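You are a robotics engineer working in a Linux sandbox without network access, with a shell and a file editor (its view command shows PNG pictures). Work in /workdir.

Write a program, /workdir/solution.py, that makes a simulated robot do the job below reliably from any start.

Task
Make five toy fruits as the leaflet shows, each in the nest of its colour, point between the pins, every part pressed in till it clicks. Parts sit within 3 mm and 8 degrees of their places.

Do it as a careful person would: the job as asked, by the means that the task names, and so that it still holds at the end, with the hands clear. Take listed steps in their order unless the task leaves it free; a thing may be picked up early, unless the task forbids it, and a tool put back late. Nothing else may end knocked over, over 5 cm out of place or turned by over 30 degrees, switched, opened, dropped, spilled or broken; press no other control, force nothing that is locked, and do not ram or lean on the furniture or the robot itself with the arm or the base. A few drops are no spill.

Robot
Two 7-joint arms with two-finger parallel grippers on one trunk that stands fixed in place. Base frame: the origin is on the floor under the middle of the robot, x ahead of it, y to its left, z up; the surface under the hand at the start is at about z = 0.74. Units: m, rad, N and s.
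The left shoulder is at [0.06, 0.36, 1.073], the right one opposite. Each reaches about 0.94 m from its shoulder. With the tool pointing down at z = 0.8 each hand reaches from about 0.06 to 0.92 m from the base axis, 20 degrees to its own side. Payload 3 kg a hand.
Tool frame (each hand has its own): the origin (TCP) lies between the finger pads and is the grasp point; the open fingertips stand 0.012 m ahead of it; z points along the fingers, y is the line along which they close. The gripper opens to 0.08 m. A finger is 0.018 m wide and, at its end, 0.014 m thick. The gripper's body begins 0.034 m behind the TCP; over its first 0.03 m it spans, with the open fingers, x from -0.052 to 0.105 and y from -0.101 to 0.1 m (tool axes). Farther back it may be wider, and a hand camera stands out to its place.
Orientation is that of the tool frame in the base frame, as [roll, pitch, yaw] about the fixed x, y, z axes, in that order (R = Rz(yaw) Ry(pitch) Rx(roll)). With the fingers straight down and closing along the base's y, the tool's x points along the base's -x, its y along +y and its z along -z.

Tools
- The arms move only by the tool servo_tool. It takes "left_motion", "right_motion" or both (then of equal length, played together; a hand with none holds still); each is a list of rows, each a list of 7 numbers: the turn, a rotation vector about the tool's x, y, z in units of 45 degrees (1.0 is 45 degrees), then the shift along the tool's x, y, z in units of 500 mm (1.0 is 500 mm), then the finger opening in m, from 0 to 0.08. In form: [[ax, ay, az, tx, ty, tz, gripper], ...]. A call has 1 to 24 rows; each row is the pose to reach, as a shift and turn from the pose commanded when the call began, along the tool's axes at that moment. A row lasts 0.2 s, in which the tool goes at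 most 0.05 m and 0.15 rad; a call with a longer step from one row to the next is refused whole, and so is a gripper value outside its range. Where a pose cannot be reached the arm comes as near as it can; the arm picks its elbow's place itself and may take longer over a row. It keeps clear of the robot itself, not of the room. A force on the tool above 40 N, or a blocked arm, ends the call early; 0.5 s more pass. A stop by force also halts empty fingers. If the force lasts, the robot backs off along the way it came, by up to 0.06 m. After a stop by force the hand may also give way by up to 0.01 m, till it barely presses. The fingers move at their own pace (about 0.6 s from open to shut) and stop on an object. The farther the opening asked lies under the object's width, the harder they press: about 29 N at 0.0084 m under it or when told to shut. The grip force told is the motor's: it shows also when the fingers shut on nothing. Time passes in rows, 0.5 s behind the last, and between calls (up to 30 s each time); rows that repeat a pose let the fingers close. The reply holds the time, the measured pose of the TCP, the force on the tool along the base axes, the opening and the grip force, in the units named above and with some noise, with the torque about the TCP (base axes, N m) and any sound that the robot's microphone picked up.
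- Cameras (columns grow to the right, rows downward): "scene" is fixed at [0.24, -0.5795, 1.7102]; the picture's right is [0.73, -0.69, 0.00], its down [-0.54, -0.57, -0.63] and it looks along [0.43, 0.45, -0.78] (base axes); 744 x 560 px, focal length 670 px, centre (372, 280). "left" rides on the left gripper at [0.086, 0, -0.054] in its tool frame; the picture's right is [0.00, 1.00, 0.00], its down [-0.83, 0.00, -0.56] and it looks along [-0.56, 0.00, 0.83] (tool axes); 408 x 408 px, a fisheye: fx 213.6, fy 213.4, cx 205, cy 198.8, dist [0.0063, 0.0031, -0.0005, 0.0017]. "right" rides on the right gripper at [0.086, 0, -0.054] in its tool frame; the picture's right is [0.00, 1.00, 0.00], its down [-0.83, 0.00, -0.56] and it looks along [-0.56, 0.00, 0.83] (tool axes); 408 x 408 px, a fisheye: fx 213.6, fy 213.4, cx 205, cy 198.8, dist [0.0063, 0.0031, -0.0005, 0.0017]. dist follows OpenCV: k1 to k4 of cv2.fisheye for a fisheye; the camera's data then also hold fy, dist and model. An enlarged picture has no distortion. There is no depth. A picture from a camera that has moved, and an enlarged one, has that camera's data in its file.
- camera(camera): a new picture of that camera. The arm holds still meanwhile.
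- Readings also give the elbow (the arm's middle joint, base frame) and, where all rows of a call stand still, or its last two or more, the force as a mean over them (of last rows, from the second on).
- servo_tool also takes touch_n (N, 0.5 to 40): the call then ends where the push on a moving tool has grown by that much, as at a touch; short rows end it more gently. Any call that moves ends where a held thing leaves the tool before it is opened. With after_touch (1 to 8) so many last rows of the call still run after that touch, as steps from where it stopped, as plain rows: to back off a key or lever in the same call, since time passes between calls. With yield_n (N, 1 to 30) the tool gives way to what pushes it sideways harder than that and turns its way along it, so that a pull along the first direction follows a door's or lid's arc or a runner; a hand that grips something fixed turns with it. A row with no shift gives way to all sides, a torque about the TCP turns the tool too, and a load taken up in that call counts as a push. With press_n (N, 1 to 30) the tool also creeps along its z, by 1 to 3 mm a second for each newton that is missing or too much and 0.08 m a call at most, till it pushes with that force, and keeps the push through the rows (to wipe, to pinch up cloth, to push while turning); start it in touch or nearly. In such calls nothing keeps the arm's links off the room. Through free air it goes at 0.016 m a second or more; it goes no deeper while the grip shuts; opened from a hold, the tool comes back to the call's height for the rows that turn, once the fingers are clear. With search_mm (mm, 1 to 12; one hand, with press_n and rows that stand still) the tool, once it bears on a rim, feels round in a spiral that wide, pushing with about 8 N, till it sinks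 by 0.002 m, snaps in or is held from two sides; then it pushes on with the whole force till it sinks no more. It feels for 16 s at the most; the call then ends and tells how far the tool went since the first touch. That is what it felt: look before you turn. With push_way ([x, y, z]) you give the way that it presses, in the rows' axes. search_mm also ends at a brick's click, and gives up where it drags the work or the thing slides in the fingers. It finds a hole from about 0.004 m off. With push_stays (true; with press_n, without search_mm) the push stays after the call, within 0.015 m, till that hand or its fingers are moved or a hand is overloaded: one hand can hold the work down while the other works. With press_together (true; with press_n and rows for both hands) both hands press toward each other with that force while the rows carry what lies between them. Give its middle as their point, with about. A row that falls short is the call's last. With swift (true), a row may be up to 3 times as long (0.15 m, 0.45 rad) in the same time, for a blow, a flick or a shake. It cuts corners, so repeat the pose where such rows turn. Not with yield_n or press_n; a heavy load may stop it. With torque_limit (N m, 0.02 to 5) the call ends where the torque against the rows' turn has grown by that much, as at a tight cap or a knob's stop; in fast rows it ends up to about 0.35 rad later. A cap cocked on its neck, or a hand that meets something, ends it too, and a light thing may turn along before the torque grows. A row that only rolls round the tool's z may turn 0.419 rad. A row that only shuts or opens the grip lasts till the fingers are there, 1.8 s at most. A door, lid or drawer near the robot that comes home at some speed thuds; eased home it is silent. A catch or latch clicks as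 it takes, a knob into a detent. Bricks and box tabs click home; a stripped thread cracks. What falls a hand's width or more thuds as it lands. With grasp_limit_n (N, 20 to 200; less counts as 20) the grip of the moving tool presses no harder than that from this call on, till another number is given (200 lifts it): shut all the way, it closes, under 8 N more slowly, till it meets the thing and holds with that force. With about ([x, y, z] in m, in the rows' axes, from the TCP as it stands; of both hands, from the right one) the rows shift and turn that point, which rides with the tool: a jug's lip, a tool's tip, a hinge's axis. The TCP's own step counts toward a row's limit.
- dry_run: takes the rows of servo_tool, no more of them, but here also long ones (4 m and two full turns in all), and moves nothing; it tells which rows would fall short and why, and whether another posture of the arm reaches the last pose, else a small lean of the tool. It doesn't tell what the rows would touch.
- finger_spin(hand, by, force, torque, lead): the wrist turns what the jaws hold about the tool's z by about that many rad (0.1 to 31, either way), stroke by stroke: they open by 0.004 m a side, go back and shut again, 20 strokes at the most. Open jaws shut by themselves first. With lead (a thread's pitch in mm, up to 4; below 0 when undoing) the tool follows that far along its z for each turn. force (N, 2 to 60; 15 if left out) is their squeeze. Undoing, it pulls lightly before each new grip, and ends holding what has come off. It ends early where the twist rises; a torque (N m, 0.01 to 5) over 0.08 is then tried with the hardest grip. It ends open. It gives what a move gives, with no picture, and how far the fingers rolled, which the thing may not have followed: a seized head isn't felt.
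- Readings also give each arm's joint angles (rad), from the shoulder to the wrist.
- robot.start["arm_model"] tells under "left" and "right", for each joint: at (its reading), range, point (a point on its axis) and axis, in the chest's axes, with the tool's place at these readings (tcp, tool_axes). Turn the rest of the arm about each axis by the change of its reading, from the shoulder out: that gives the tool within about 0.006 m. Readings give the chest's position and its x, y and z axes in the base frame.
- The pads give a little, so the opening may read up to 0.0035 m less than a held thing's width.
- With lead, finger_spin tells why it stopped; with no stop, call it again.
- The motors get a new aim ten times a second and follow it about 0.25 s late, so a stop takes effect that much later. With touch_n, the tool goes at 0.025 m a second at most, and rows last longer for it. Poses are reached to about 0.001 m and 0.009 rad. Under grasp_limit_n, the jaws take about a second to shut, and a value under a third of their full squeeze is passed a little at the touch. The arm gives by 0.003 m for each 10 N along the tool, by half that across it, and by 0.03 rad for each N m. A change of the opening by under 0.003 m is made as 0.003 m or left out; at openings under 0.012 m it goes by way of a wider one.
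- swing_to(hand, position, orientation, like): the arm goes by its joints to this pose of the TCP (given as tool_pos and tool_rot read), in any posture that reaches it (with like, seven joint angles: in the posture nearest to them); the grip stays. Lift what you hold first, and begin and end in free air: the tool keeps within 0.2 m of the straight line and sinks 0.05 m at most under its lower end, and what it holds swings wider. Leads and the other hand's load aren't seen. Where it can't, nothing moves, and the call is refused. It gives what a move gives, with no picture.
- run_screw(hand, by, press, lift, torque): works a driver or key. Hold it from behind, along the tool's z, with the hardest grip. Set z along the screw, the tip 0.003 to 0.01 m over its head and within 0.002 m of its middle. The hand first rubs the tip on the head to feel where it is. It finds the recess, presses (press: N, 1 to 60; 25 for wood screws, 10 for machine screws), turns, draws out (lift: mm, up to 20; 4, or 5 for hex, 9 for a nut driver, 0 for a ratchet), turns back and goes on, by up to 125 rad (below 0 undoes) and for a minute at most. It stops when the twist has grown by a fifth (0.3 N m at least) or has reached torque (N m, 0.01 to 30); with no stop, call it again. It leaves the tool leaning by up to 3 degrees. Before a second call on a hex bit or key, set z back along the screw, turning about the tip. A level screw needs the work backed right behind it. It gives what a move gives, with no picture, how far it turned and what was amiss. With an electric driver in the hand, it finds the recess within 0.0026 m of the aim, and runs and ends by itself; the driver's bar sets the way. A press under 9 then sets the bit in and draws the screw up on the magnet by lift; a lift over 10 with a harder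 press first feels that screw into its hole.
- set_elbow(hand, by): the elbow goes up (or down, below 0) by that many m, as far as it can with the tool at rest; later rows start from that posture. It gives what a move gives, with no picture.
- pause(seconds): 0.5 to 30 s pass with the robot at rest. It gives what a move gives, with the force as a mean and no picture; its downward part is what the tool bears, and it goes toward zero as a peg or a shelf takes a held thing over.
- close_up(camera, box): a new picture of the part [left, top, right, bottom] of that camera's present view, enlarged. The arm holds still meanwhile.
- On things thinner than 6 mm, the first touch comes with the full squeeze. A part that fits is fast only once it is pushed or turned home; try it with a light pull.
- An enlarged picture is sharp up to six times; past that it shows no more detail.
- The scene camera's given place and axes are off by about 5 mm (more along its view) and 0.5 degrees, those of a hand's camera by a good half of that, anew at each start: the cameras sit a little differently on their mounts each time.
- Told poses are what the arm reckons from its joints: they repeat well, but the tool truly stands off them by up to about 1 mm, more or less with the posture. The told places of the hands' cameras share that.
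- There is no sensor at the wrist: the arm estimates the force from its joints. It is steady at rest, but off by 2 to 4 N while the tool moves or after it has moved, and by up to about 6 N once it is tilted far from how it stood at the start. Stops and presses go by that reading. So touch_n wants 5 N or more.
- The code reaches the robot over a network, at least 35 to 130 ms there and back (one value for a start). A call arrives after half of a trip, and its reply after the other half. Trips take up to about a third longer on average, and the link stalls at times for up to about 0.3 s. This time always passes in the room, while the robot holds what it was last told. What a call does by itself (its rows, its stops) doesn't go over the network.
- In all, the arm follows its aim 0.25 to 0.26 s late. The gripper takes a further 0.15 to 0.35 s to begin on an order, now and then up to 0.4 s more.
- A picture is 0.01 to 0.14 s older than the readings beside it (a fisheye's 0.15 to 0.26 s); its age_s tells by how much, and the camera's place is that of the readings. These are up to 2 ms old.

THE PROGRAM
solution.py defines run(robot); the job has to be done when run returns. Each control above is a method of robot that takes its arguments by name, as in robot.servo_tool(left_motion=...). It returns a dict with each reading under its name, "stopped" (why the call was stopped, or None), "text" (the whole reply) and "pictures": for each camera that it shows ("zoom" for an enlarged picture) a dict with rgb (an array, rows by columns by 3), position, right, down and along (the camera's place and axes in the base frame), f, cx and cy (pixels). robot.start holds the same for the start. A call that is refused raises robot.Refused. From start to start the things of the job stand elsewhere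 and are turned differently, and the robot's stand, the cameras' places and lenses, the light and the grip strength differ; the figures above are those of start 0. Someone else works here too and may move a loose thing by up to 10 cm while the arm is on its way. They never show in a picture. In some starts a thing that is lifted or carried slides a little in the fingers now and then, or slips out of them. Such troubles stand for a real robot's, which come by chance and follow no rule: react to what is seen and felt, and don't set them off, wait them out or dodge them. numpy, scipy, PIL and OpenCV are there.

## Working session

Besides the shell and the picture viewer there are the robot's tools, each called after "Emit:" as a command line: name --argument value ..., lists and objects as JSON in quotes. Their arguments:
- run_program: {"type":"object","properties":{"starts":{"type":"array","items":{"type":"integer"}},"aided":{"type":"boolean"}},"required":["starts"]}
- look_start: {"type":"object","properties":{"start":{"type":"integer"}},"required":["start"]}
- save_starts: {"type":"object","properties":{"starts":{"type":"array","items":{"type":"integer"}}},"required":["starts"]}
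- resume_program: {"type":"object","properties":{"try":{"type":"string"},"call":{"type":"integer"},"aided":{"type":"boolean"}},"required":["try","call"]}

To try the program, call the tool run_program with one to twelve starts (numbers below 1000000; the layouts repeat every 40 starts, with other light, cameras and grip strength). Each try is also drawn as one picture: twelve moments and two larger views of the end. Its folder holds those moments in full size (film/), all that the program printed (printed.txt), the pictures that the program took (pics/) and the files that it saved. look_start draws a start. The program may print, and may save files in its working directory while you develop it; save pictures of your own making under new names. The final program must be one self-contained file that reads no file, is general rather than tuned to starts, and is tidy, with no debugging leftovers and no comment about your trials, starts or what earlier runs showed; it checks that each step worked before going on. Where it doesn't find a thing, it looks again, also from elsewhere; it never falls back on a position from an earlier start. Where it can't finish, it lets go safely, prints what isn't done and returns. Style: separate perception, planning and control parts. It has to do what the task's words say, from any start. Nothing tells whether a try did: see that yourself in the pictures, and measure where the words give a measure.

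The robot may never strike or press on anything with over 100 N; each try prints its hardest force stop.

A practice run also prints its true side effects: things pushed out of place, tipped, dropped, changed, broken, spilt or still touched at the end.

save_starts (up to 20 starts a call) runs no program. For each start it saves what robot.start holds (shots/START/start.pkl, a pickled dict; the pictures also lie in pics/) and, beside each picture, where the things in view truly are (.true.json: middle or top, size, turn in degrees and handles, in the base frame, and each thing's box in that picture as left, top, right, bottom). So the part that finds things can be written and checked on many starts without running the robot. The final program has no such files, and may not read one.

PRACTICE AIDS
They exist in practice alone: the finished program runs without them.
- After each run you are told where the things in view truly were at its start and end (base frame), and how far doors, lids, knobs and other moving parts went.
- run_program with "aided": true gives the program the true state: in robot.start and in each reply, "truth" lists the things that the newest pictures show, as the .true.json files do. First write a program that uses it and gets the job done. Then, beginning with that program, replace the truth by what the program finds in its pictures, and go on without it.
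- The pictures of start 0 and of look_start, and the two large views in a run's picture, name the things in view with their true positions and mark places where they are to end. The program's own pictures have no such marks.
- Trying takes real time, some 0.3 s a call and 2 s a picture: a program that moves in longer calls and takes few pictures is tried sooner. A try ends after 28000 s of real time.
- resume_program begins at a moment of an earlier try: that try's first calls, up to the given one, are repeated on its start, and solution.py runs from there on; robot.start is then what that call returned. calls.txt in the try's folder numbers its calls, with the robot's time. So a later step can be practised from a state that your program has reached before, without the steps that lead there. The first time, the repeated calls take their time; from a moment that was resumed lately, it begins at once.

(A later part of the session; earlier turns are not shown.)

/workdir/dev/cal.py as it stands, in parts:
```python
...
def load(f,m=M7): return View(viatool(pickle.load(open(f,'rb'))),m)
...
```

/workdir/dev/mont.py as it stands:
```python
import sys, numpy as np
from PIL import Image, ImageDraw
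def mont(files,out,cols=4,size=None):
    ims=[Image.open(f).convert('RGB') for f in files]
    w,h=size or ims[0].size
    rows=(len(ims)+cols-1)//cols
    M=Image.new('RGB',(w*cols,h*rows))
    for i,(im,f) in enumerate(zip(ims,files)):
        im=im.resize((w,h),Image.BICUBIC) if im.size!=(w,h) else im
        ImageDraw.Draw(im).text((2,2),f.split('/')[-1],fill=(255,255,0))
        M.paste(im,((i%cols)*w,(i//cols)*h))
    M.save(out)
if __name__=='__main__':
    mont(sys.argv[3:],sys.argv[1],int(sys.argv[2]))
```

```bash
cd /workdir; cat dev/fit.py; cat dev/fit_shell.py; cat dev/fit_sprig.py; cat dev/e7.py
```

```text
from cal import *
from scipy.spatial import cKDTree
from scipy.ndimage import gaussian_filter1d, map_coordinates
def outline(v,W,cell_m=0.00035,every=3):
    u=v.proj(W); cell=cell_m*v.f/np.mean((W[::50]-v.p)@v.A[:,2])
    o=u.min(0)-4*cell; g=np.rint((u-o)/cell).astype(int)
    m=np.zeros(g.max(0)[::-1]+5,np.uint8); m[g[:,1],g[:,0]]=1
    m=cv2.morphologyEx(m,cv2.MORPH_CLOSE,np.ones((3,3),np.uint8))
    c=max(cv2.findContours(m,cv2.RETR_EXTERNAL,cv2.CHAIN_APPROX_NONE)[0],key=len)[:,0].astype(float)
    t=gaussian_filter1d(c,2.0,axis=0,order=1,mode='wrap')[::every]; c=c[::every]
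    n=np.c_[-t[:,1],t[:,0]]; n/=np.linalg.norm(n,axis=1)[:,None]+1e-9
    rim=np.flatnonzero(cv2.erode(m,np.ones((5,5),np.uint8))[g[:,1],g[:,0]]==0)
    i=rim[cKDTree(u[rim]).query(o+(c+2.5*n)*cell)[1]]
    return i,n
def chroma(rgb):
    f=cv2.GaussianBlur(rgb.astype(np.float32),(0,0),1.0)+4
    return f/f.sum(-1,keepdims=True)
def edges(img,obj,u,n,span):
    s=np.arange(-span-6,span+6.01,0.5); q=(u[:,None]+n[:,None]*s[None,:,None]).astype(np.float32)
    L=cv2.remap(img,q[...,0],q[...,1],cv2.INTER_LINEAR,borderMode=cv2.BORDER_REPLICATE); O=cv2.remap(obj,q[...,0],q[...,1],cv2.INTER_LINEAR)
    g=np.linalg.norm(gaussian_filter1d(L,1.5,axis=1,order=1),axis=2)
    go=-gaussian_filter1d(O,5,axis=1,order=1)
    sc=(g*np.clip(go,0,None))[:,12:-12]; k=sc.argmax(1)+12
    r=np.arange(len(u))
    for _ in range(4): k=np.clip(k+(g[r,k+1]>g[r,k])*1-(g[r,k-1]>g[r,k])*(g[r,k+1]<=g[r,k]),2,len(s)-3)
    a,b,c=g[r,k-1],g[r,k],g[r,k+1]
    d=s[k]+0.5*np.clip(0.5*(a-c)/np.minimum(a-2*b+c,-1e-6),-0.5,0.5)
    return d,go[r,k]>0.01
def prep(v,col):
    v.img=cv2.GaussianBlur(v.rgb.astype(np.float32),(0,0),0.7); ch=chroma(v.rgb)
    v.obj=np.clip(col(ch),0,1).astype(np.float32)
def fitmodel(V,build,x0,spans=(14,8,4,3,3),names=None,prior=None,show=None,offs=True):
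    x=np.r_[x0,np.zeros(2*len(V))]; nx=len(x0)
    for span in spans:
        W=build(x[:nx]); obs=[]
        for j,v in enumerate(V):
            i,n=outline(v,W); u=v.proj(W[i])+x[nx+2*j:nx+2*j+2]; d,ok=edges(v.img,v.obj,u,n,span)
            obs.append((i[ok],n[ok],(u+n*d[:,None])[ok]))
        def res(x):
            W=build(x[:nx])
            r=[((v.proj(W[i])+x[nx+2*j:nx+2*j+2]-q)*n).sum(1) for j,(v,(i,n,q)) in enumerate(zip(V,obs))]
            return np.concatenate(r+[x[nx:]*1.0,(x[:nx]-x0)*0.3])
        r=least_squares(res,x,loss='cauchy',f_scale=max(0.7,span/5),max_nfev=12); x=r.x
    print('med',np.median(np.abs(r.fun)),'offs',np.abs(x[nx:]).max()); print(dict(zip(names,np.round(x[:nx],2).tolist())))
    W=build(x[:nx]); ims=[]
    for j,(v,(i,n,q)) in enumerate(zip(V,obs)):
        im=np.clip(v.rgb*1.4,0,255).astype(np.uint8); i2,_=outline(v,W); u=v.proj(W[i])+x[nx+2*j:nx+2*j+2]
        e=((q-u)*n).sum(1)
        for a in v.proj(W[i2])+x[nx+2*j:nx+2*j+2]: cv2.circle(im,tuple(np.rint(a).astype(int).tolist()),1,(255,255,255),-1)
        for a,b,c in zip(u,n,e): cv2.line(im,tuple(np.rint(a).astype(int).tolist()),tuple(np.rint(a+b*c*5).astype(int).tolist()),(0,255,255),1)
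        ims.append(im)
    ims+= [ims[0]*0]*(-len(ims)%4)
    cv2.imwrite(show,np.vstack([np.hstack(ims[k:k+4]) for k in range(0,len(ims),4)])[...,::-1])
    return x[:nx]
def place(P,c,x):
    return c+(P@Rot.from_euler('xyz',[x[4],x[5],x[3]],degrees=True).as_matrix().T+x[:3])*1e-3
from fit import *
import sys
kind=sys.argv[1]
ph,ps=np.meshgrid(np.radians(np.arange(-180,180,0.75)),np.radians(np.arange(0,90,1.0)))
def shell(q,kind):
    R,H,T,g1,g2,gd,gw,nr,ny,na,lip,li,p1,p2=q
    a0=np.arccos(R/T); r=np.where(abs(ph)<a0,R/np.cos(a0-abs(ph)),R)
    cs=np.cos(ps); sn=np.sin(ps)
    r=R+(r-R)*(1-g1*sn-g2*sn**2)+p1*np.sin(2*ps)+p2*np.sin(4*ps)
    P=np.stack([r*cs*np.cos(ph),r*cs*np.sin(ph),H*sn*(1+(p1*np.sin(2*ps)+p2*np.sin(4*ps))/R)],-1).reshape(-1,3)
    if kind=='face':
        P*=(1-gd/R*np.exp(-(P[:,1]/gw)**2)*np.clip(P[:,2]/5,0,1))[:,None]
    f=ph[0]; r=np.where(abs(f)<a0,R/np.cos(a0-abs(f)),R); e=[]
    for s in np.linspace(0,1,8):
        k=1-s*2.0/R; e.append(np.c_[r*k*np.cos(f),r*k*np.sin(f),0*f])
    if kind=='back':
        for s in np.linspace(0,1,5):
            for z in np.linspace(0,1,4):
                k=1-(li+s*1.3)/R; e.append(np.c_[r*k*np.cos(f),r*k*np.sin(f),0*f-lip*z])
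    P=np.vstack([P]+e)
    # push notch points out to the notch wall
    a=np.radians(na); w=(abs(P[:,1])-ny)*np.cos(a)+(P[:,0]+15.5)*np.sin(a); z=P[:,2]
    zz=np.maximum(z,0)+1e-3; d=np.hypot(w,zz); ins=(d<nr)&(P[:,0]<0)
    dw=np.where(ins,w*(nr/d-1),0); dz=np.where(ins&(z>=0),zz*(nr/d-1),0)
    P[:,1]+=np.sign(P[:,1])*dw*np.cos(a); P[:,0]+=dw*np.sin(a); P[:,2]+=dz
    if kind=='back': P[:,2]*=-1
    return P
V=[load(f) for f in sorted(glob.glob(f'runs/006_start7/{kind}_*.pkl'))]
for v in V: prep(v,lambda ch:(ch[...,0]-ch[...,1]-0.13)/0.2)
c,yaw={'face':([0.573,-0.459,0.760],-10),'back':([0.496,0.072,0.760],56)}[kind]
c=np.array(c)-0.004*np.array([np.cos(np.radians(yaw)),np.sin(np.radians(yaw)),0])
x=fitmodel(V,lambda x:place(shell(x[6:],kind),c,x),np.array([0,0,0,yaw,0,0,17,16,23,0.3,0.3,0.8,1.5,2.8,7,25,1,0.9,0,0.]),names='x y z yaw rx ry R H T g1 g2 gd gw nr ny na lip li p1 p2'.split(),show='/tmp/%s.png'%kind)
print(c+x[:3]*1e-3)
from fit import *
def sprig(q):
    u0,u1,v1,u2,v2,u3,v3,r0,r1,r2,r3,kz,bu,bv,tu,tv,tz,bz,th=q[:19]; wid=q[19:]
    K=np.array([[u0,0,r0],[u1,v1,r1],[u2,v2,r2],[u3,v3,r3]])
    t=np.linspace(0,3,60); C=np.c_[[np.interp(t,range(4),K[:,k]) for k in range(3)]].T
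    T=np.gradient(gaussian_filter1d(C[:,:2],5,axis=0,mode='nearest'),axis=0); T[0]=[0,1]; T/=np.linalg.norm(T,axis=1)[:,None]
    a=np.linspace(0,2*np.pi,80,endpoint=False)
    tube=np.stack([C[:,0,None]+C[:,2,None]*T[:,1,None]*np.cos(a),C[:,1,None]-C[:,2,None]*T[:,0,None]*np.cos(a),kz*C[:,2,None]*np.sin(a)],-1).reshape(-1,3)
    t=np.linspace(0,1,90); w=np.interp(t,np.linspace(0,1,len(wid)+1),np.r_[wid,0.15]); B=np.array([u3,v3,0]); D=np.array([tu,tv,tz])-B
    N=np.array([D[1],-D[0],0])/np.hypot(*D[:2])+[0,0,bu*0.1]; a=np.linspace(0,2*np.pi,120,endpoint=False)
    leaf=(B+t[:,None,None]*D+(4*bz*t*(1-t))[:,None,None]*np.array([0,0,1])+(w[:,None]*np.cos(a))[...,None]*N+(th*np.sqrt(np.abs(w[:,None])/5)*np.sin(a))[...,None]*[0,0,1]).reshape(-1,3)
    P=np.vstack([tube,leaf]); return np.vstack([P,P*[1,-1,1]])
V=[load(f) for f in sorted(glob.glob(f'runs/006_start7/sprig_*.pkl'))]
for v in V: prep(v,lambda ch:(ch[...,1]-ch[...,0]-0.02)/0.2)
c=np.array([0.7463,-0.2935,0.758])
x0=np.array([0,0,0,-10,0,-6, 9.7,9.2,3.5,6,6.3,1.3,8.2,3.4,3.2,2.6,1.7,0.9,0,8.2,-14,19.6,0,0,1,1.6,4,5.2,5.4,4.6,3.2,1.7])
def build(x):
    x=x.copy(); x[5]=-6
    return place(sprig(x[6:]),c,x)
x=fitmodel(V,build,x0,spans=(14,8,4,3,3),names='x y z yaw rx ry u0 u1 v1 u2 v2 u3 v3 r0 r1 r2 r3 kz bu bv tu tv tz bz th w0 w1 w2 w3 w4 w5 w6'.split(),show='/tmp/a.png')
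P=sprig(x[6:]); print(P.min(0),P.max(0), build(x).min(0), build(x).max(0))
def press(x,h,f,rows=8,**kw):
    x.last=x.robot.servo_tool(**{h+'_motion':[[0,0,0,0,0,0,x.grip[h]]]*rows},press_n=f,**kw)
def st(x,N):
    r=x.robot.camera(camera='right')
    for t in r.get('truth') or []:
        if np.hypot(t['centre'][0]-N[0]+0.01,t['centre'][1]-N[1])<0.03: print('     T',t['name'],t['centre'],t['yaw'],t['tilt'])
B=[([0.506,0.132],-79),([0.607,0.039],-119),([0.496,0.072],-34),([0.611,0.104],56),([0.554,0.083],-164)]
S=[([0.779,-0.048],-93),([0.771,-0.108],-104),([0.763,-0.171],-95),([0.755,-0.233],-89),([0.747,-0.293],-100)]
F=[([0.632,-0.484],-130),([0.683,-0.531],-75),([0.573,-0.459],-100),([0.561,-0.526],-160),([0.622,-0.546],-95)]
def nest(i): return np.array([0.6243,-0.110-0.062*i,0.770])
def run(robot):
    x=X(robot); h='right'; up=np.array([0,0,1.])
    for i,(dx,dy,da,dp) in enumerate([(1.5,0,0,0),(0,1.8,0,0),(0,0,6,0),(0,0,0,6),(-1.8,0,-3,0)]):
        a=B[i][1]+90; c=np.r_[B[i][0],0.760]-0.0036*dirv(a); R=Rz(rad(a))@DOWN; N=nest(i)
        x.go(h,c+0.06*up,R,grip=0.046); x.go(h,c+0.0065*up,R); x.jaws(h,0.0); x.move(h,c+0.06*up,R)
        Ro=Rz(rad(da))@Ry(rad(dp)); T=N+np.array([dx,dy,0])*1e-3+Ro@(0.0065*up)
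        x.move(h,T+0.04*up,Ro@DOWN); x.go(h,T+0.004*up,Ro@DOWN); brief(x,h,'back%d'%i)
        press(x,h,13); brief(x,h,'  press')
        x.jaws(h,0.044); brief(x,h,'  open'); x.move(h,T+0.05*up); st(x,N)
    for i,(dx,dy,da,dz) in enumerate([(1.5,0,0,2.5),(-1.5,0,0,2.5),(0,1.5,0,2.5),(0,0,6,2.5),(0,0,0,5)]):
        a=S[i][1]+90; Ro=Rz(rad(a))@Ry(rad(-6)); c=np.r_[S[i][0],0.758]+0.0006*dirv(a); R=Ro@DOWN; g=np.array([-0.010,0,0.0075]); N=nest(i)
        x.go(h,c+Ro@g+0.055*up,R,grip=0.047); x.go(h,c+Ro@g,R); x.jaws(h,0.0); x.move(h,c+Ro@g+0.055*up,R)
        Ro=Rz(rad(da)); T=N+np.array([-19.3+dx,dy,dz])*1e-3+Ro@g
        x.move(h,T+0.04*up,Ro@DOWN); x.go(h,T+0.004*up,Ro@DOWN); x.move(h,T); brief(x,h,'sprig%d'%i)
        x.jaws(h,0.048); brief(x,h,'  open'); x.move(h,T+0.025*up); st(x,N); x.jaws(h,0.0)
        x.go(h,N+[-0.015,0,0.012+0.008],DOWN); press(x,h,15); brief(x,h,'  press'); x.move(h,T+0.05*up); st(x,N)
    for i,(dx,dy,da,dg) in enumerate([(1.5,0,0,1),(0,1.5,0,1),(0,0,5,1),(0,0,0,3),(0,0,0,5)]):
        a=F[i][1]+90; c=np.r_[F[i][0],0.7593]-0.0037*dirv(a); R=Rz(rad(a))@DOWN; N=nest(i); g=(0.012-dg*1e-3)*up
        x.go(h,c+0.065*up,R,grip=0.046); x.go(h,c+g,R); brief(x,h,'face%d'%i); x.jaws(h,0.0); brief(x,h,'  grip'); x.move(h,c+0.065*up,R)
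        Ro=Rz(rad(da)); T=N+np.array([dx,dy,1.3])*1e-3+g
        x.move(h,T+0.04*up,Ro@DOWN); inhand(x,h,'f%d'%i); x.go(h,T+0.005*up,Ro@DOWN); brief(x,h,'  above')
        press(x,h,15); brief(x,h,'  press')
        x.jaws(h,0.044); brief(x,h,'  open'); x.move(h,T+0.05*up); st(x,N)
```

View /workdir/start0/pics/000_scene.png

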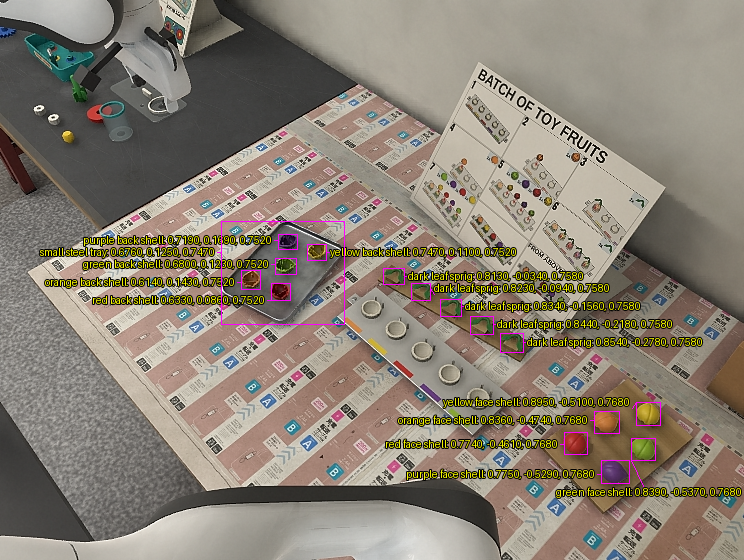

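```bash
cd /workdir; ls runs/006_start7 runs/007_start7 runs/011_start7 runs/005_start7 runs/001_start0 | head -150; ls shots/0 shots/0/pics; python3 - <<'E'
import pickle,json
d=pickle.load(open('shots/7/start.pkl','rb'))
print(d.keys()); print(json.dumps(d['arm_model']))
for k,p in d['pictures'].items(): print(k,{a:b for a,b in p.items() if a!='rgb'})
E
```

```text
runs/001_start0:
calls.txt
film
film.png
pics
printed.txt
solution.py
z_face.png
z_jig.png
z_jig1.png
z_l1.png
z_l2.png
z_l3.png
z_l4.png
z_l5.png
z_l6.png
z_leaf.png
z_sprig.png
z_tray.png

runs/005_start7:
cal0.pkl
cal0.png
calls.txt
film
film.png
pics
printed.txt
solution.py

runs/006_start7:
back_-60_28.pkl
back_-60_28.png
back_-60_45.pkl
back_-60_45.png
back_-60_80.pkl
back_-60_80.png
back_0_22.pkl
back_0_22.png
back_0_30.pkl
back_0_30.png
back_0_50.pkl
back_0_50.png
back_0_88.pkl
back_0_88.png
back_120_25.pkl
back_120_25.png
back_120_50.pkl
back_120_50.png
back_60_30.pkl
back_60_30.png
back_60_60.pkl
back_60_60.png
cal0.pkl
cal0.png
cal1.pkl
cal1.png
cal2.pkl
cal2.png
cal3.pkl
cal3.png
cal4.pkl
cal4.png
cal5.pkl
cal5.png
cal6.pkl
cal6.png
cal7.pkl
cal7.png
calls.txt
face_-60_28.pkl
face_-60_28.png
face_-60_45.pkl
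face_-60_45.png
face_-60_80.pkl
face_-60_80.png
face_0_22.pkl
face_0_22.png
face_0_30.pkl
face_0_30.png
face_0_50.pkl
face_0_50.png
face_0_88.pkl
face_0_88.png
face_120_25.pkl
face_120_25.png
face_120_50.pkl
face_120_50.png
face_60_30.pkl
face_60_30.png
face_60_60.pkl
face_60_60.png
film
film.png
over.pkl
over.png
pics
printed.txt
solution.py
sprig_-60_28.pkl
sprig_-60_28.png
sprig_-60_45.pkl
sprig_-60_45.png
sprig_-60_80.pkl
sprig_-60_80.png
sprig_0_22.pkl
sprig_0_22.png
sprig_0_30.pkl
sprig_0_30.png
sprig_0_50.pkl
sprig_0_50.png
sprig_0_88.pkl
sprig_0_88.png
sprig_60_30.pkl
sprig_60_30.png
sprig_60_60.pkl
sprig_60_60.png

runs/007_start7:
calls.txt
film
film.png
fing0.pkl
fing0.png
fing20.pkl
fing20.png
fing40.pkl
fing40.png
fing80.pkl
fing80.png
fingf0.pkl
fingf0.png
fingf20.pkl
fingf20.png
fingf40.pkl
fingf40.png
fingf80.pkl
fingf80.png
jig_-70_30.pkl
jig_-70_30.png
jig_-70_55.pkl
jig_-70_55.png
jig_0_30.pkl
jig_0_30.png
jig_0_55.pkl
jig_0_55.png
jig_0_88.pkl
jig_0_88.png
jig_90_25.pkl
jig_90_25.png
shots/0:
pics
start.pkl

shots/0/pics:
000_left.json
000_left.png
000_left.true.json
000_right.json
000_right.png
000_right.true.json
000_scene.json
000_scene.png
000_scene.true.json
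dict_keys(['stopped', 'text', 'time_s', 'left_tool_pos', 'left_tool_rot', 'left_wrist_force', 'left_torque', 'left_opening', 'left_grip_force', 'left_joint angles', 'left_elbow', 'right_tool_pos', 'right_tool_rot', 'right_wrist_force', 'right_torque', 'right_opening', 'right_grip_force', 'right_joint angles', 'right_elbow', 'chest position', 'chest axes', 'pictures', 'arm_model'])
{"left": {"at": [0.07854, 0.00611, -0.00349, 2.08724, 0.0, 1.04894, 0.07487], "range": [[-2.86234, 2.86234], [-1.72788, 1.72788], [-2.86234, 2.86234], [0.10472, 3.03687], [-2.86234, 2.86234], [-0.57596, 3.12414], [-3.64774, 2.07694]], "point": [[0.06, 0.36, 0.0], [0.06, 0.36, 0.0], [0.0619, 0.3599, 0.316], [0.1442, 0.3537, 0.3155], [0.5171, 0.3256, 0.1954], [0.5171, 0.3256, 0.1954], [0.6048, 0.319, 0.0883]], "axis": [[0.0, 0.0, -1.0], [0.0785, 0.9969, 0.0], [-0.006, 0.0005, -1.0], [0.075, 0.9972, 0.0], [-0.8642, 0.065, 0.499], [0.075, 0.9972, 0.0], [0.0005, 0.0, 1.0]], "slides": [false, false, false, false, false, false, false], "tcp": [0.6047, 0.319, -0.0117], "tool_axes": [[-1.0, 0.0002, 0.0005], [0.0002, 1.0, 0.0], [-0.0005, 0.0, -1.0]]}, "right": {"at": [0.21817, 0.18082, 0.0761, 1.86872, -0.01553, 1.09345, 0.30247], "range": [[-2.86234, 2.86234], [-1.72788, 1.72788], [-2.86234, 2.86234], [0.10472, 3.03687], [-2.86234, 2.86234], [-0.57596, 3.12414], [-3.64774, 2.07694]], "point": [[0.06, -0.36, 0.0], [0.06, -0.36, 0.0], [0.1155, -0.3477, 0.3108], [0.1931, -0.3241, 0.296], [0.5555, -0.2133, 0.1926], [0.5555, -0.2133, 0.1926], [0.6394, -0.1873, 0.0855]], "axis": [[0.0, 0.0, 1.0], [-0.2164, 0.9763, 0.0], [0.1756, 0.0389, 0.9837], [-0.2888, 0.9573, 0.0137], [0.8481, 0.2624, -0.4602], [-0.2956, 0.9553, -0.0001], [-0.0008, -0.0003, -1.0]], "slides": [false, false, false, false, false, false, false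], "tcp": [0.6394, -0.1873, -0.0145], "tool_axes": [[-1.0, 0.0024, 0.0008], [0.0024, 1.0, -0.0004], [-0.0008, -0.0003, -1.0]]}}
scene {'position': array([ 0.3299, -0.0433,  1.8414]), 'right': array([-0.432 , -0.9019,  0.    ]), 'down': array([-0.8751,  0.4192, -0.2418]), 'along': array([ 0.2181, -0.1045, -0.9703]), 'f': 520.0, 'cx': 372.0, 'cy': 280.0, 'age_s': 0.042}
right {'position': array([ 0.5532, -0.1877,  1.1125]), 'right': array([0.0027, 1.    , 0.0012]), 'down': array([ 0.8281, -0.0029,  0.5607]), 'along': array([ 5.607e-01, -4.000e-04, -8.281e-01]), 'f': 213.6, 'cx': 205.0, 'cy': 198.8, 'fy': 213.4, 'dist': array([ 0.0063,  0.0031, -0.0005,  0.0017]), 'model': 'fisheye', 'age_s': 0.226}
left {'position': array([0.519 , 0.3197, 1.1163]), 'right': array([-1.0e-04,  1.0e+00,  1.7e-03]), 'down': array([ 8.278e-01, -8.000e-04,  5.610e-01]), 'along': array([ 0.561 ,  0.0015, -0.8278]), 'f': 213.6, 'cx': 205.0, 'cy': 198.8, 'fy': 213.4, 'dist': array([ 0.0063,  0.0031, -0.0005,  0.0017]), 'model': 'fisheye', 'age_s': 0.26}
```

```bash
cd /workdir; ls runs/007_start7 runs/008_start7 runs/009_start7 runs/010_start7 runs/011_start7 | tr '\n' ' '; python3 dev/mont.py /tmp/m.png 4 runs/006_start7/over.png runs/007_start7/jig_0_55.png runs/007_start7/jig_0_88.png runs/007_start7/jig_0_30.png runs/007_start7/fing0.png runs/007_start7/fing40.png runs/007_start7/fingf0.png runs/007_start7/fingf40.png runs/006_start7/back_0_50.png runs/006_start7/face_0_50.png runs/006_start7/sprig_0_50.png runs/011_start7/f0.png
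```

```text
runs/007_start7: calls.txt film film.png fing0.pkl fing0.png fing20.pkl fing20.png fing40.pkl fing40.png fing80.pkl fing80.png fingf0.pkl fingf0.png fingf20.pkl fingf20.png fingf40.pkl fingf40.png fingf80.pkl fingf80.png jig_-70_30.pkl jig_-70_30.png jig_-70_55.pkl jig_-70_55.png jig_0_30.pkl jig_0_30.png jig_0_55.pkl jig_0_55.png jig_0_88.pkl jig_0_88.png jig_90_25.pkl jig_90_25.png jig_90_45.pkl jig_90_45.png jig_90_88.pkl jig_90_88.png jigall.pkl jigall.png over.pkl over.png pics printed.txt side0.pkl side0.png side1.pkl side1.png side2.pkl side2.png sidez0.pkl sidez0.png sidez1.pkl sidez1.png sidez2.pkl sidez2.png solution.py  runs/008_start7: a0.pkl a0.png a1.pkl a1.png a2.pkl a2.png a3.pkl a3.png a4.pkl a4.png a5.pkl a5.png a6.pkl a6.png calls.txt film film.png pics printed.txt solution.py  runs/009_start7: a0.pkl a0.png a1.pkl a1.png a2.pkl a2.png a3.pkl a3.png a4.pkl a4.png a44.pkl a44.png a46.pkl a46.png a5.pkl a5.png a6.pkl a6.png calls.txt film film.png pics printed.txt solution.py  runs/010_start7: a0.pkl a0.png a1.pkl a1.png a2.pkl a2.png b0.pkl b0.png b1.pkl b1.png b2.pkl b2.png b3.pkl b3.png b4.pkl b4.png b5.pkl b5.png b6.pkl b6.png calls.txt film film.png pics printed.txt solution.py  runs/011_start7: calls.txt f0.pkl f0.png f1.pkl f1.png f2.pkl f2.png f3.pkl f3.png f4.pkl f4.png film film.png pics printed.txt solution.py 
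```

View /tmp/m.png

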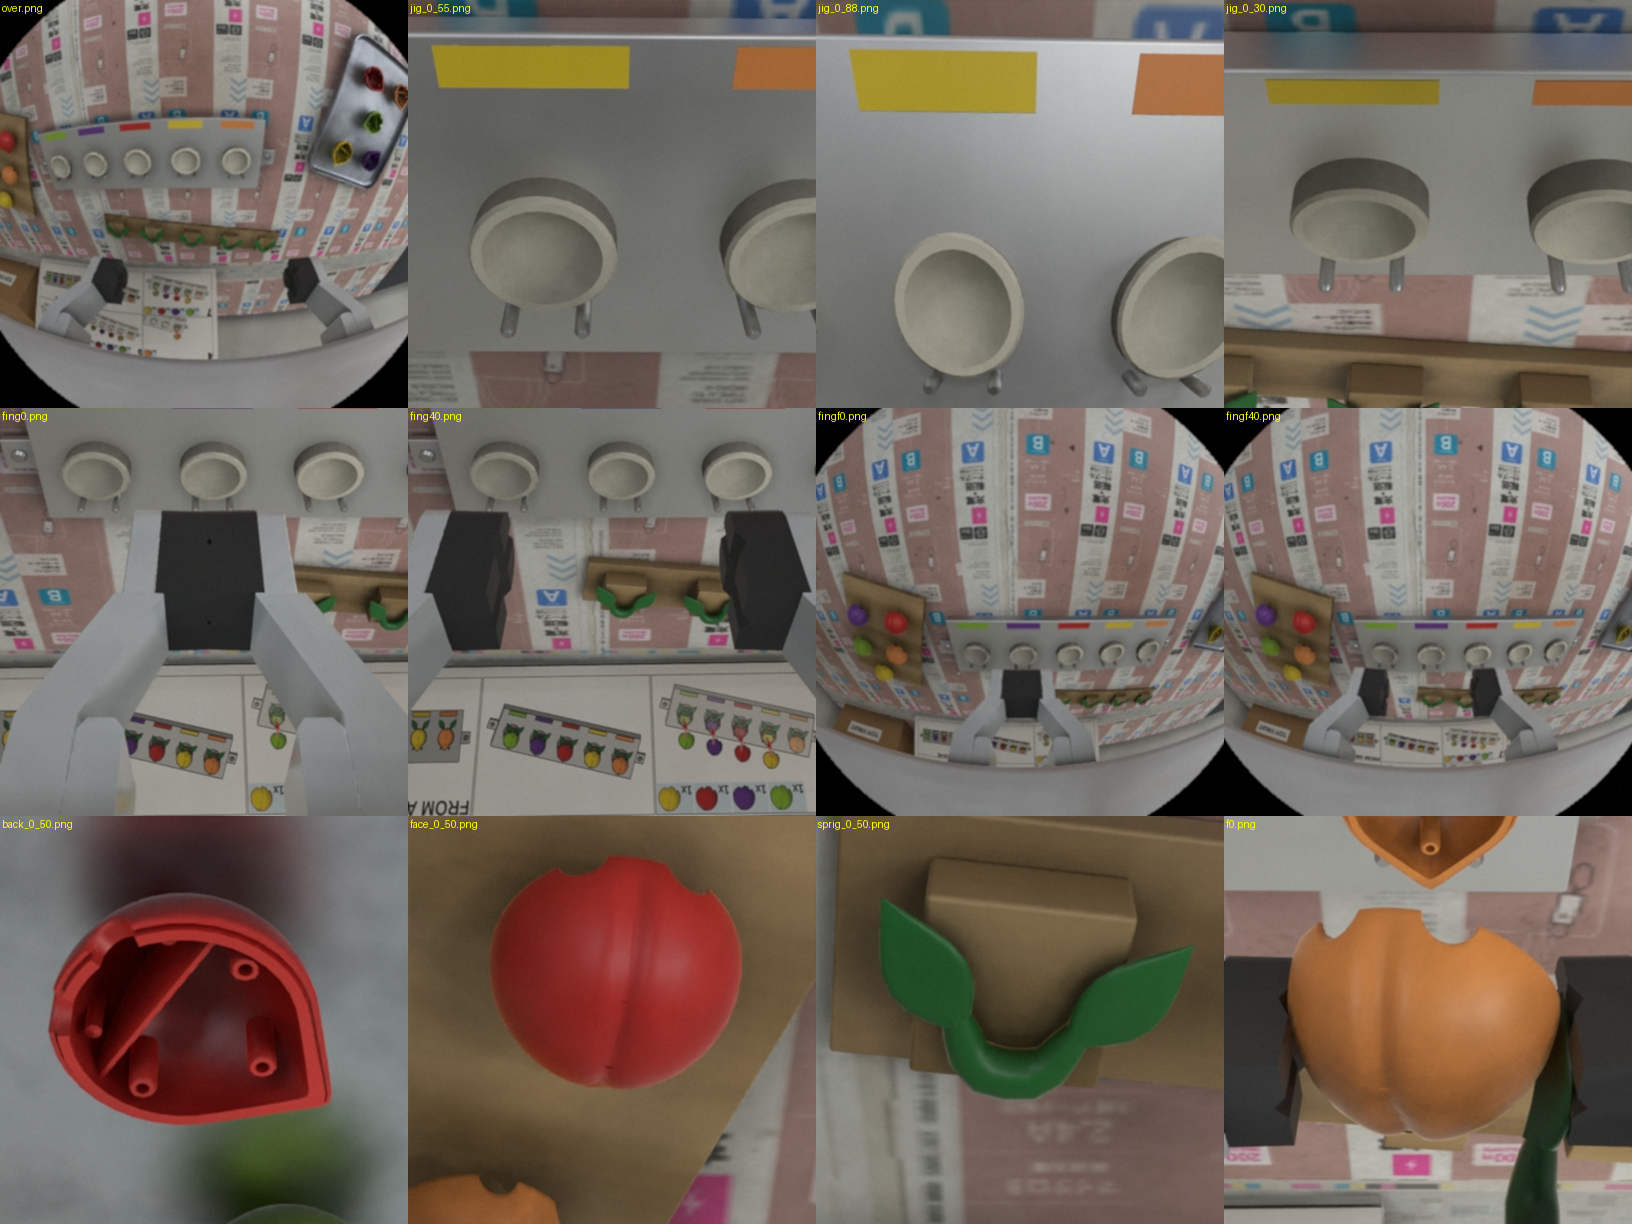

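```bash
cd /workdir; python3 - <<'E'
import cv2,numpy as np
ims=[cv2.resize(cv2.imread(f'runs/007_start7/{n}.png'),None,fx=1.9,fy=1.9,interpolation=cv2.INTER_CUBIC) for n in ['fing20','fing80','sidez0','sidez1']]
ims=[np.clip((i/255.)**0.7*290,0,255).astype(np.uint8) for i in ims]
ims=[cv2.resize(i,(775,775)) for i in ims]
cv2.imwrite('/tmp/m.png',np.vstack([np.hstack(ims[:2]),np.hstack(ims[2:])]))
E
cat dev/e3.py
```

```text
def view(x,h,pt,yaw,elev,name,size=0.027,zc=0.865,tilt=0):
    pt=np.array(pt); dz=zc-pt[2]; back=dz/np.tan(rad(elev))
    R=Rz(rad(yaw))@Ry(rad(-tilt))@DOWN
    c=pt+np.array([-back*np.cos(rad(yaw)),-back*np.sin(rad(yaw)),dz])
    x.go(h,c-R@np.array([0.086,0,-0.054]),R)
    if x.last['stopped']: x.rep(h,name)
    x.zoom(h,pt,max(30,213.6*size/np.hypot(back,dz)),name)
def run(robot):
    x=X(robot); h='right'; x.scene=robot.start['pictures']['scene']
    x.go(h,[0.6,-0.15,0.95],DOWN); x.cam(h,'over')
    pt=[0.61,-0.155,0.757]
    for yaw,els in [(0,[88,55,30]),(-70,[55,30]),(90,[88,45,25])]:
        for el in els: view(x,h,pt,yaw,el,'jig_%d_%d'%(yaw,el),0.045)
    view(x,h,pt,0,70,'jigall',0.16,0.98)
    x.go(h,[0.5,-0.3,0.9],DOWN)
    for g in (0.08,0.04,0.02,0.0):
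        x.jaws(h,g); x.rep(h); x.zoom(h,[0.5,-0.3,0.9],95 if g>0.05 else 65,'fing%d'%(g*1000)); x.cam(h,'fingf%d'%(g*1000))
    x.jaws(h,0.04)
    x.go('left',[0.42,0.0,0.95],Rz(rad(-90))@Ry(rad(-20))@DOWN)
    for k,yaw in enumerate([0,90,-90]):
        x.go(h,[0.42,-0.2,0.93],Rz(rad(yaw))@DOWN)
        d=x.zoom('left',[0.42,-0.2,0.95],95,'side%d'%k)
        d=x.zoom('left',[0.42,-0.2,0.935],35,'sidez%d'%k)
```

View /tmp/m.png

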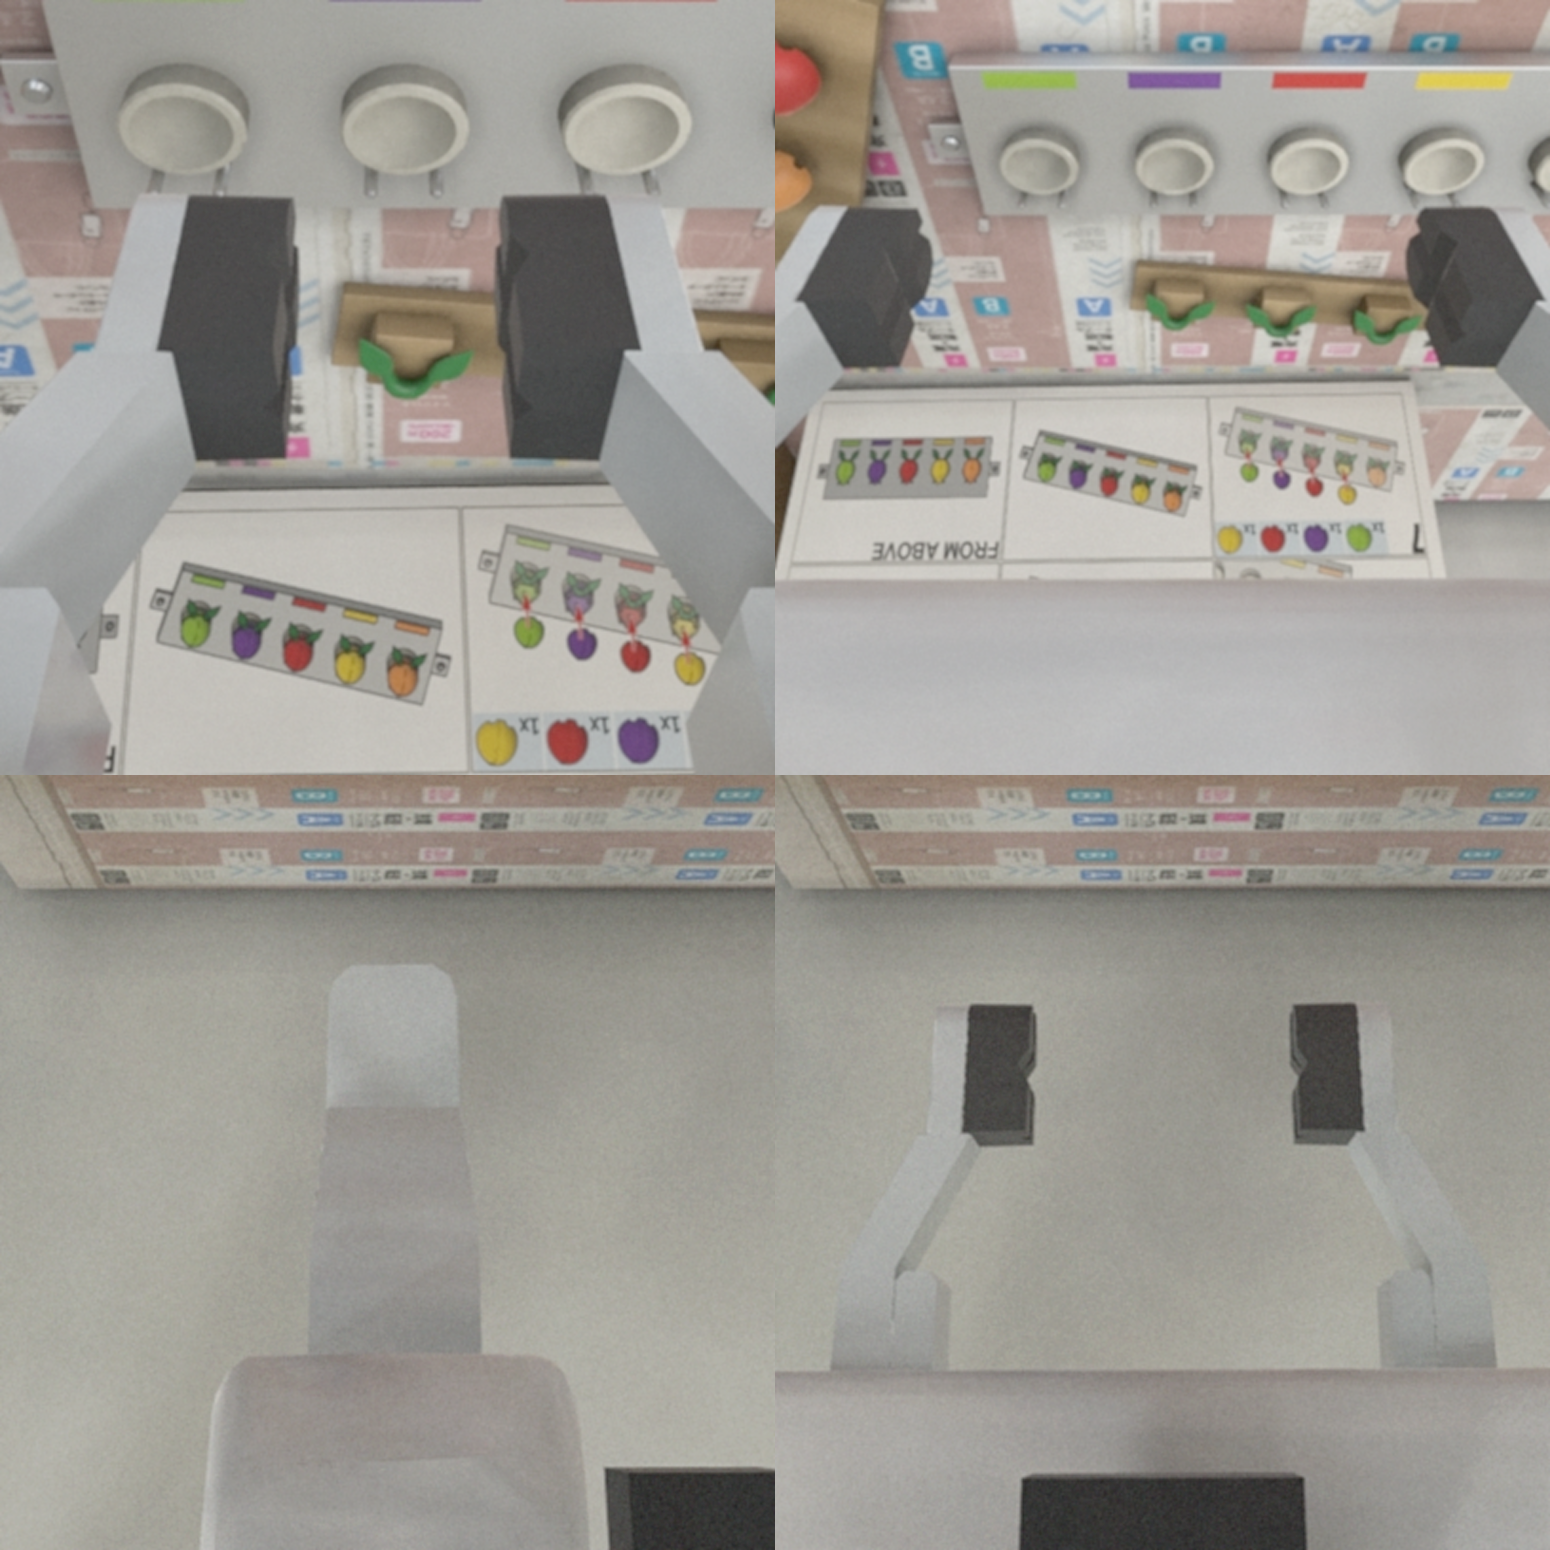

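```bash
cd /workdir; cat shots/7/pics/000_right.true.json | head -c 1500; echo; python3 - <<'E'
import cv2,numpy as np
ims=[]
for s in range(20):
    for h in ('left','right'):
        i=cv2.imread(f'shots/{s}/pics/000_{h}.png')[20:300]; i=cv2.resize(i,None,fx=0.75,fy=0.75,interpolation=cv2.INTER_AREA); cv2.putText(i,f'{s}{h[0]}',(2,14),0,0.5,(0,255,255),1); ims.append(i)
cv2.imwrite('/tmp/m.png',np.vstack([np.hstack(ims[k:k+6]+[ims[0]*0]*(6-len(ims[k:k+6]))) for k in range(0,40,6)]))
E
```

```text
{"time_s": 0.0, "things": [{"name": "orange back shell", "centre": [0.506, 0.132, 0.752], "size": [0.034, 0.04, 0.017], "yaw": -79.0, "tilt": 0, "foot_top_z": [0.744, 0.761], "box": [364, 56, 388, 86]}, {"name": "dark leaf sprig", "centre": [0.779, -0.048, 0.758], "size": [0.04, 0.028, 0.006], "yaw": -93.0, "tilt": 6, "foot_top_z": [0.754, 0.763], "box": [266, 186, 285, 199]}, {"name": "orange face shell", "centre": [0.632, -0.484, 0.768], "size": [0.034, 0.04, 0.017], "yaw": -130.0, "tilt": 0, "foot_top_z": [0.76, 0.776], "box": [44, 119, 62, 139]}, {"name": "yellow back shell", "centre": [0.607, 0.039, 0.752], "size": [0.034, 0.04, 0.017], "yaw": -119.0, "tilt": 0, "foot_top_z": [0.744, 0.761], "box": [321, 101, 342, 125]}, {"name": "dark leaf sprig", "centre": [0.771, -0.108, 0.758], "size": [0.04, 0.028, 0.006], "yaw": -104.0, "tilt": 6, "foot_top_z": [0.754, 0.763], "box": [237, 181, 257, 195]}, {"name": "yellow face shell", "centre": [0.683, -0.531, 0.768], "size": [0.034, 0.04, 0.017], "yaw": -75.0, "tilt": 0, "foot_top_z": [0.76, 0.776], "box": [34, 146, 49, 165]}, {"name": "red back shell", "centre": [0.496, 0.072, 0.752], "size": [0.034, 0.04, 0.017], "yaw": -34.0, "tilt": 0, "foot_top_z": [0.744, 0.761], "box": [339, 43, 364, 70]}, {"name": "dark leaf sprig", "centre":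 [0.763, -0.171, 0.758], "size": [0.04, 0.028, 0.006], "yaw": -95.0, "tilt": 6, "foot_top_z": [0.754, 0.763], "box": [204, 178, 226, 192]}, {"name": "red face shell", "centre": [0.573, -0.459, 0.768],
```

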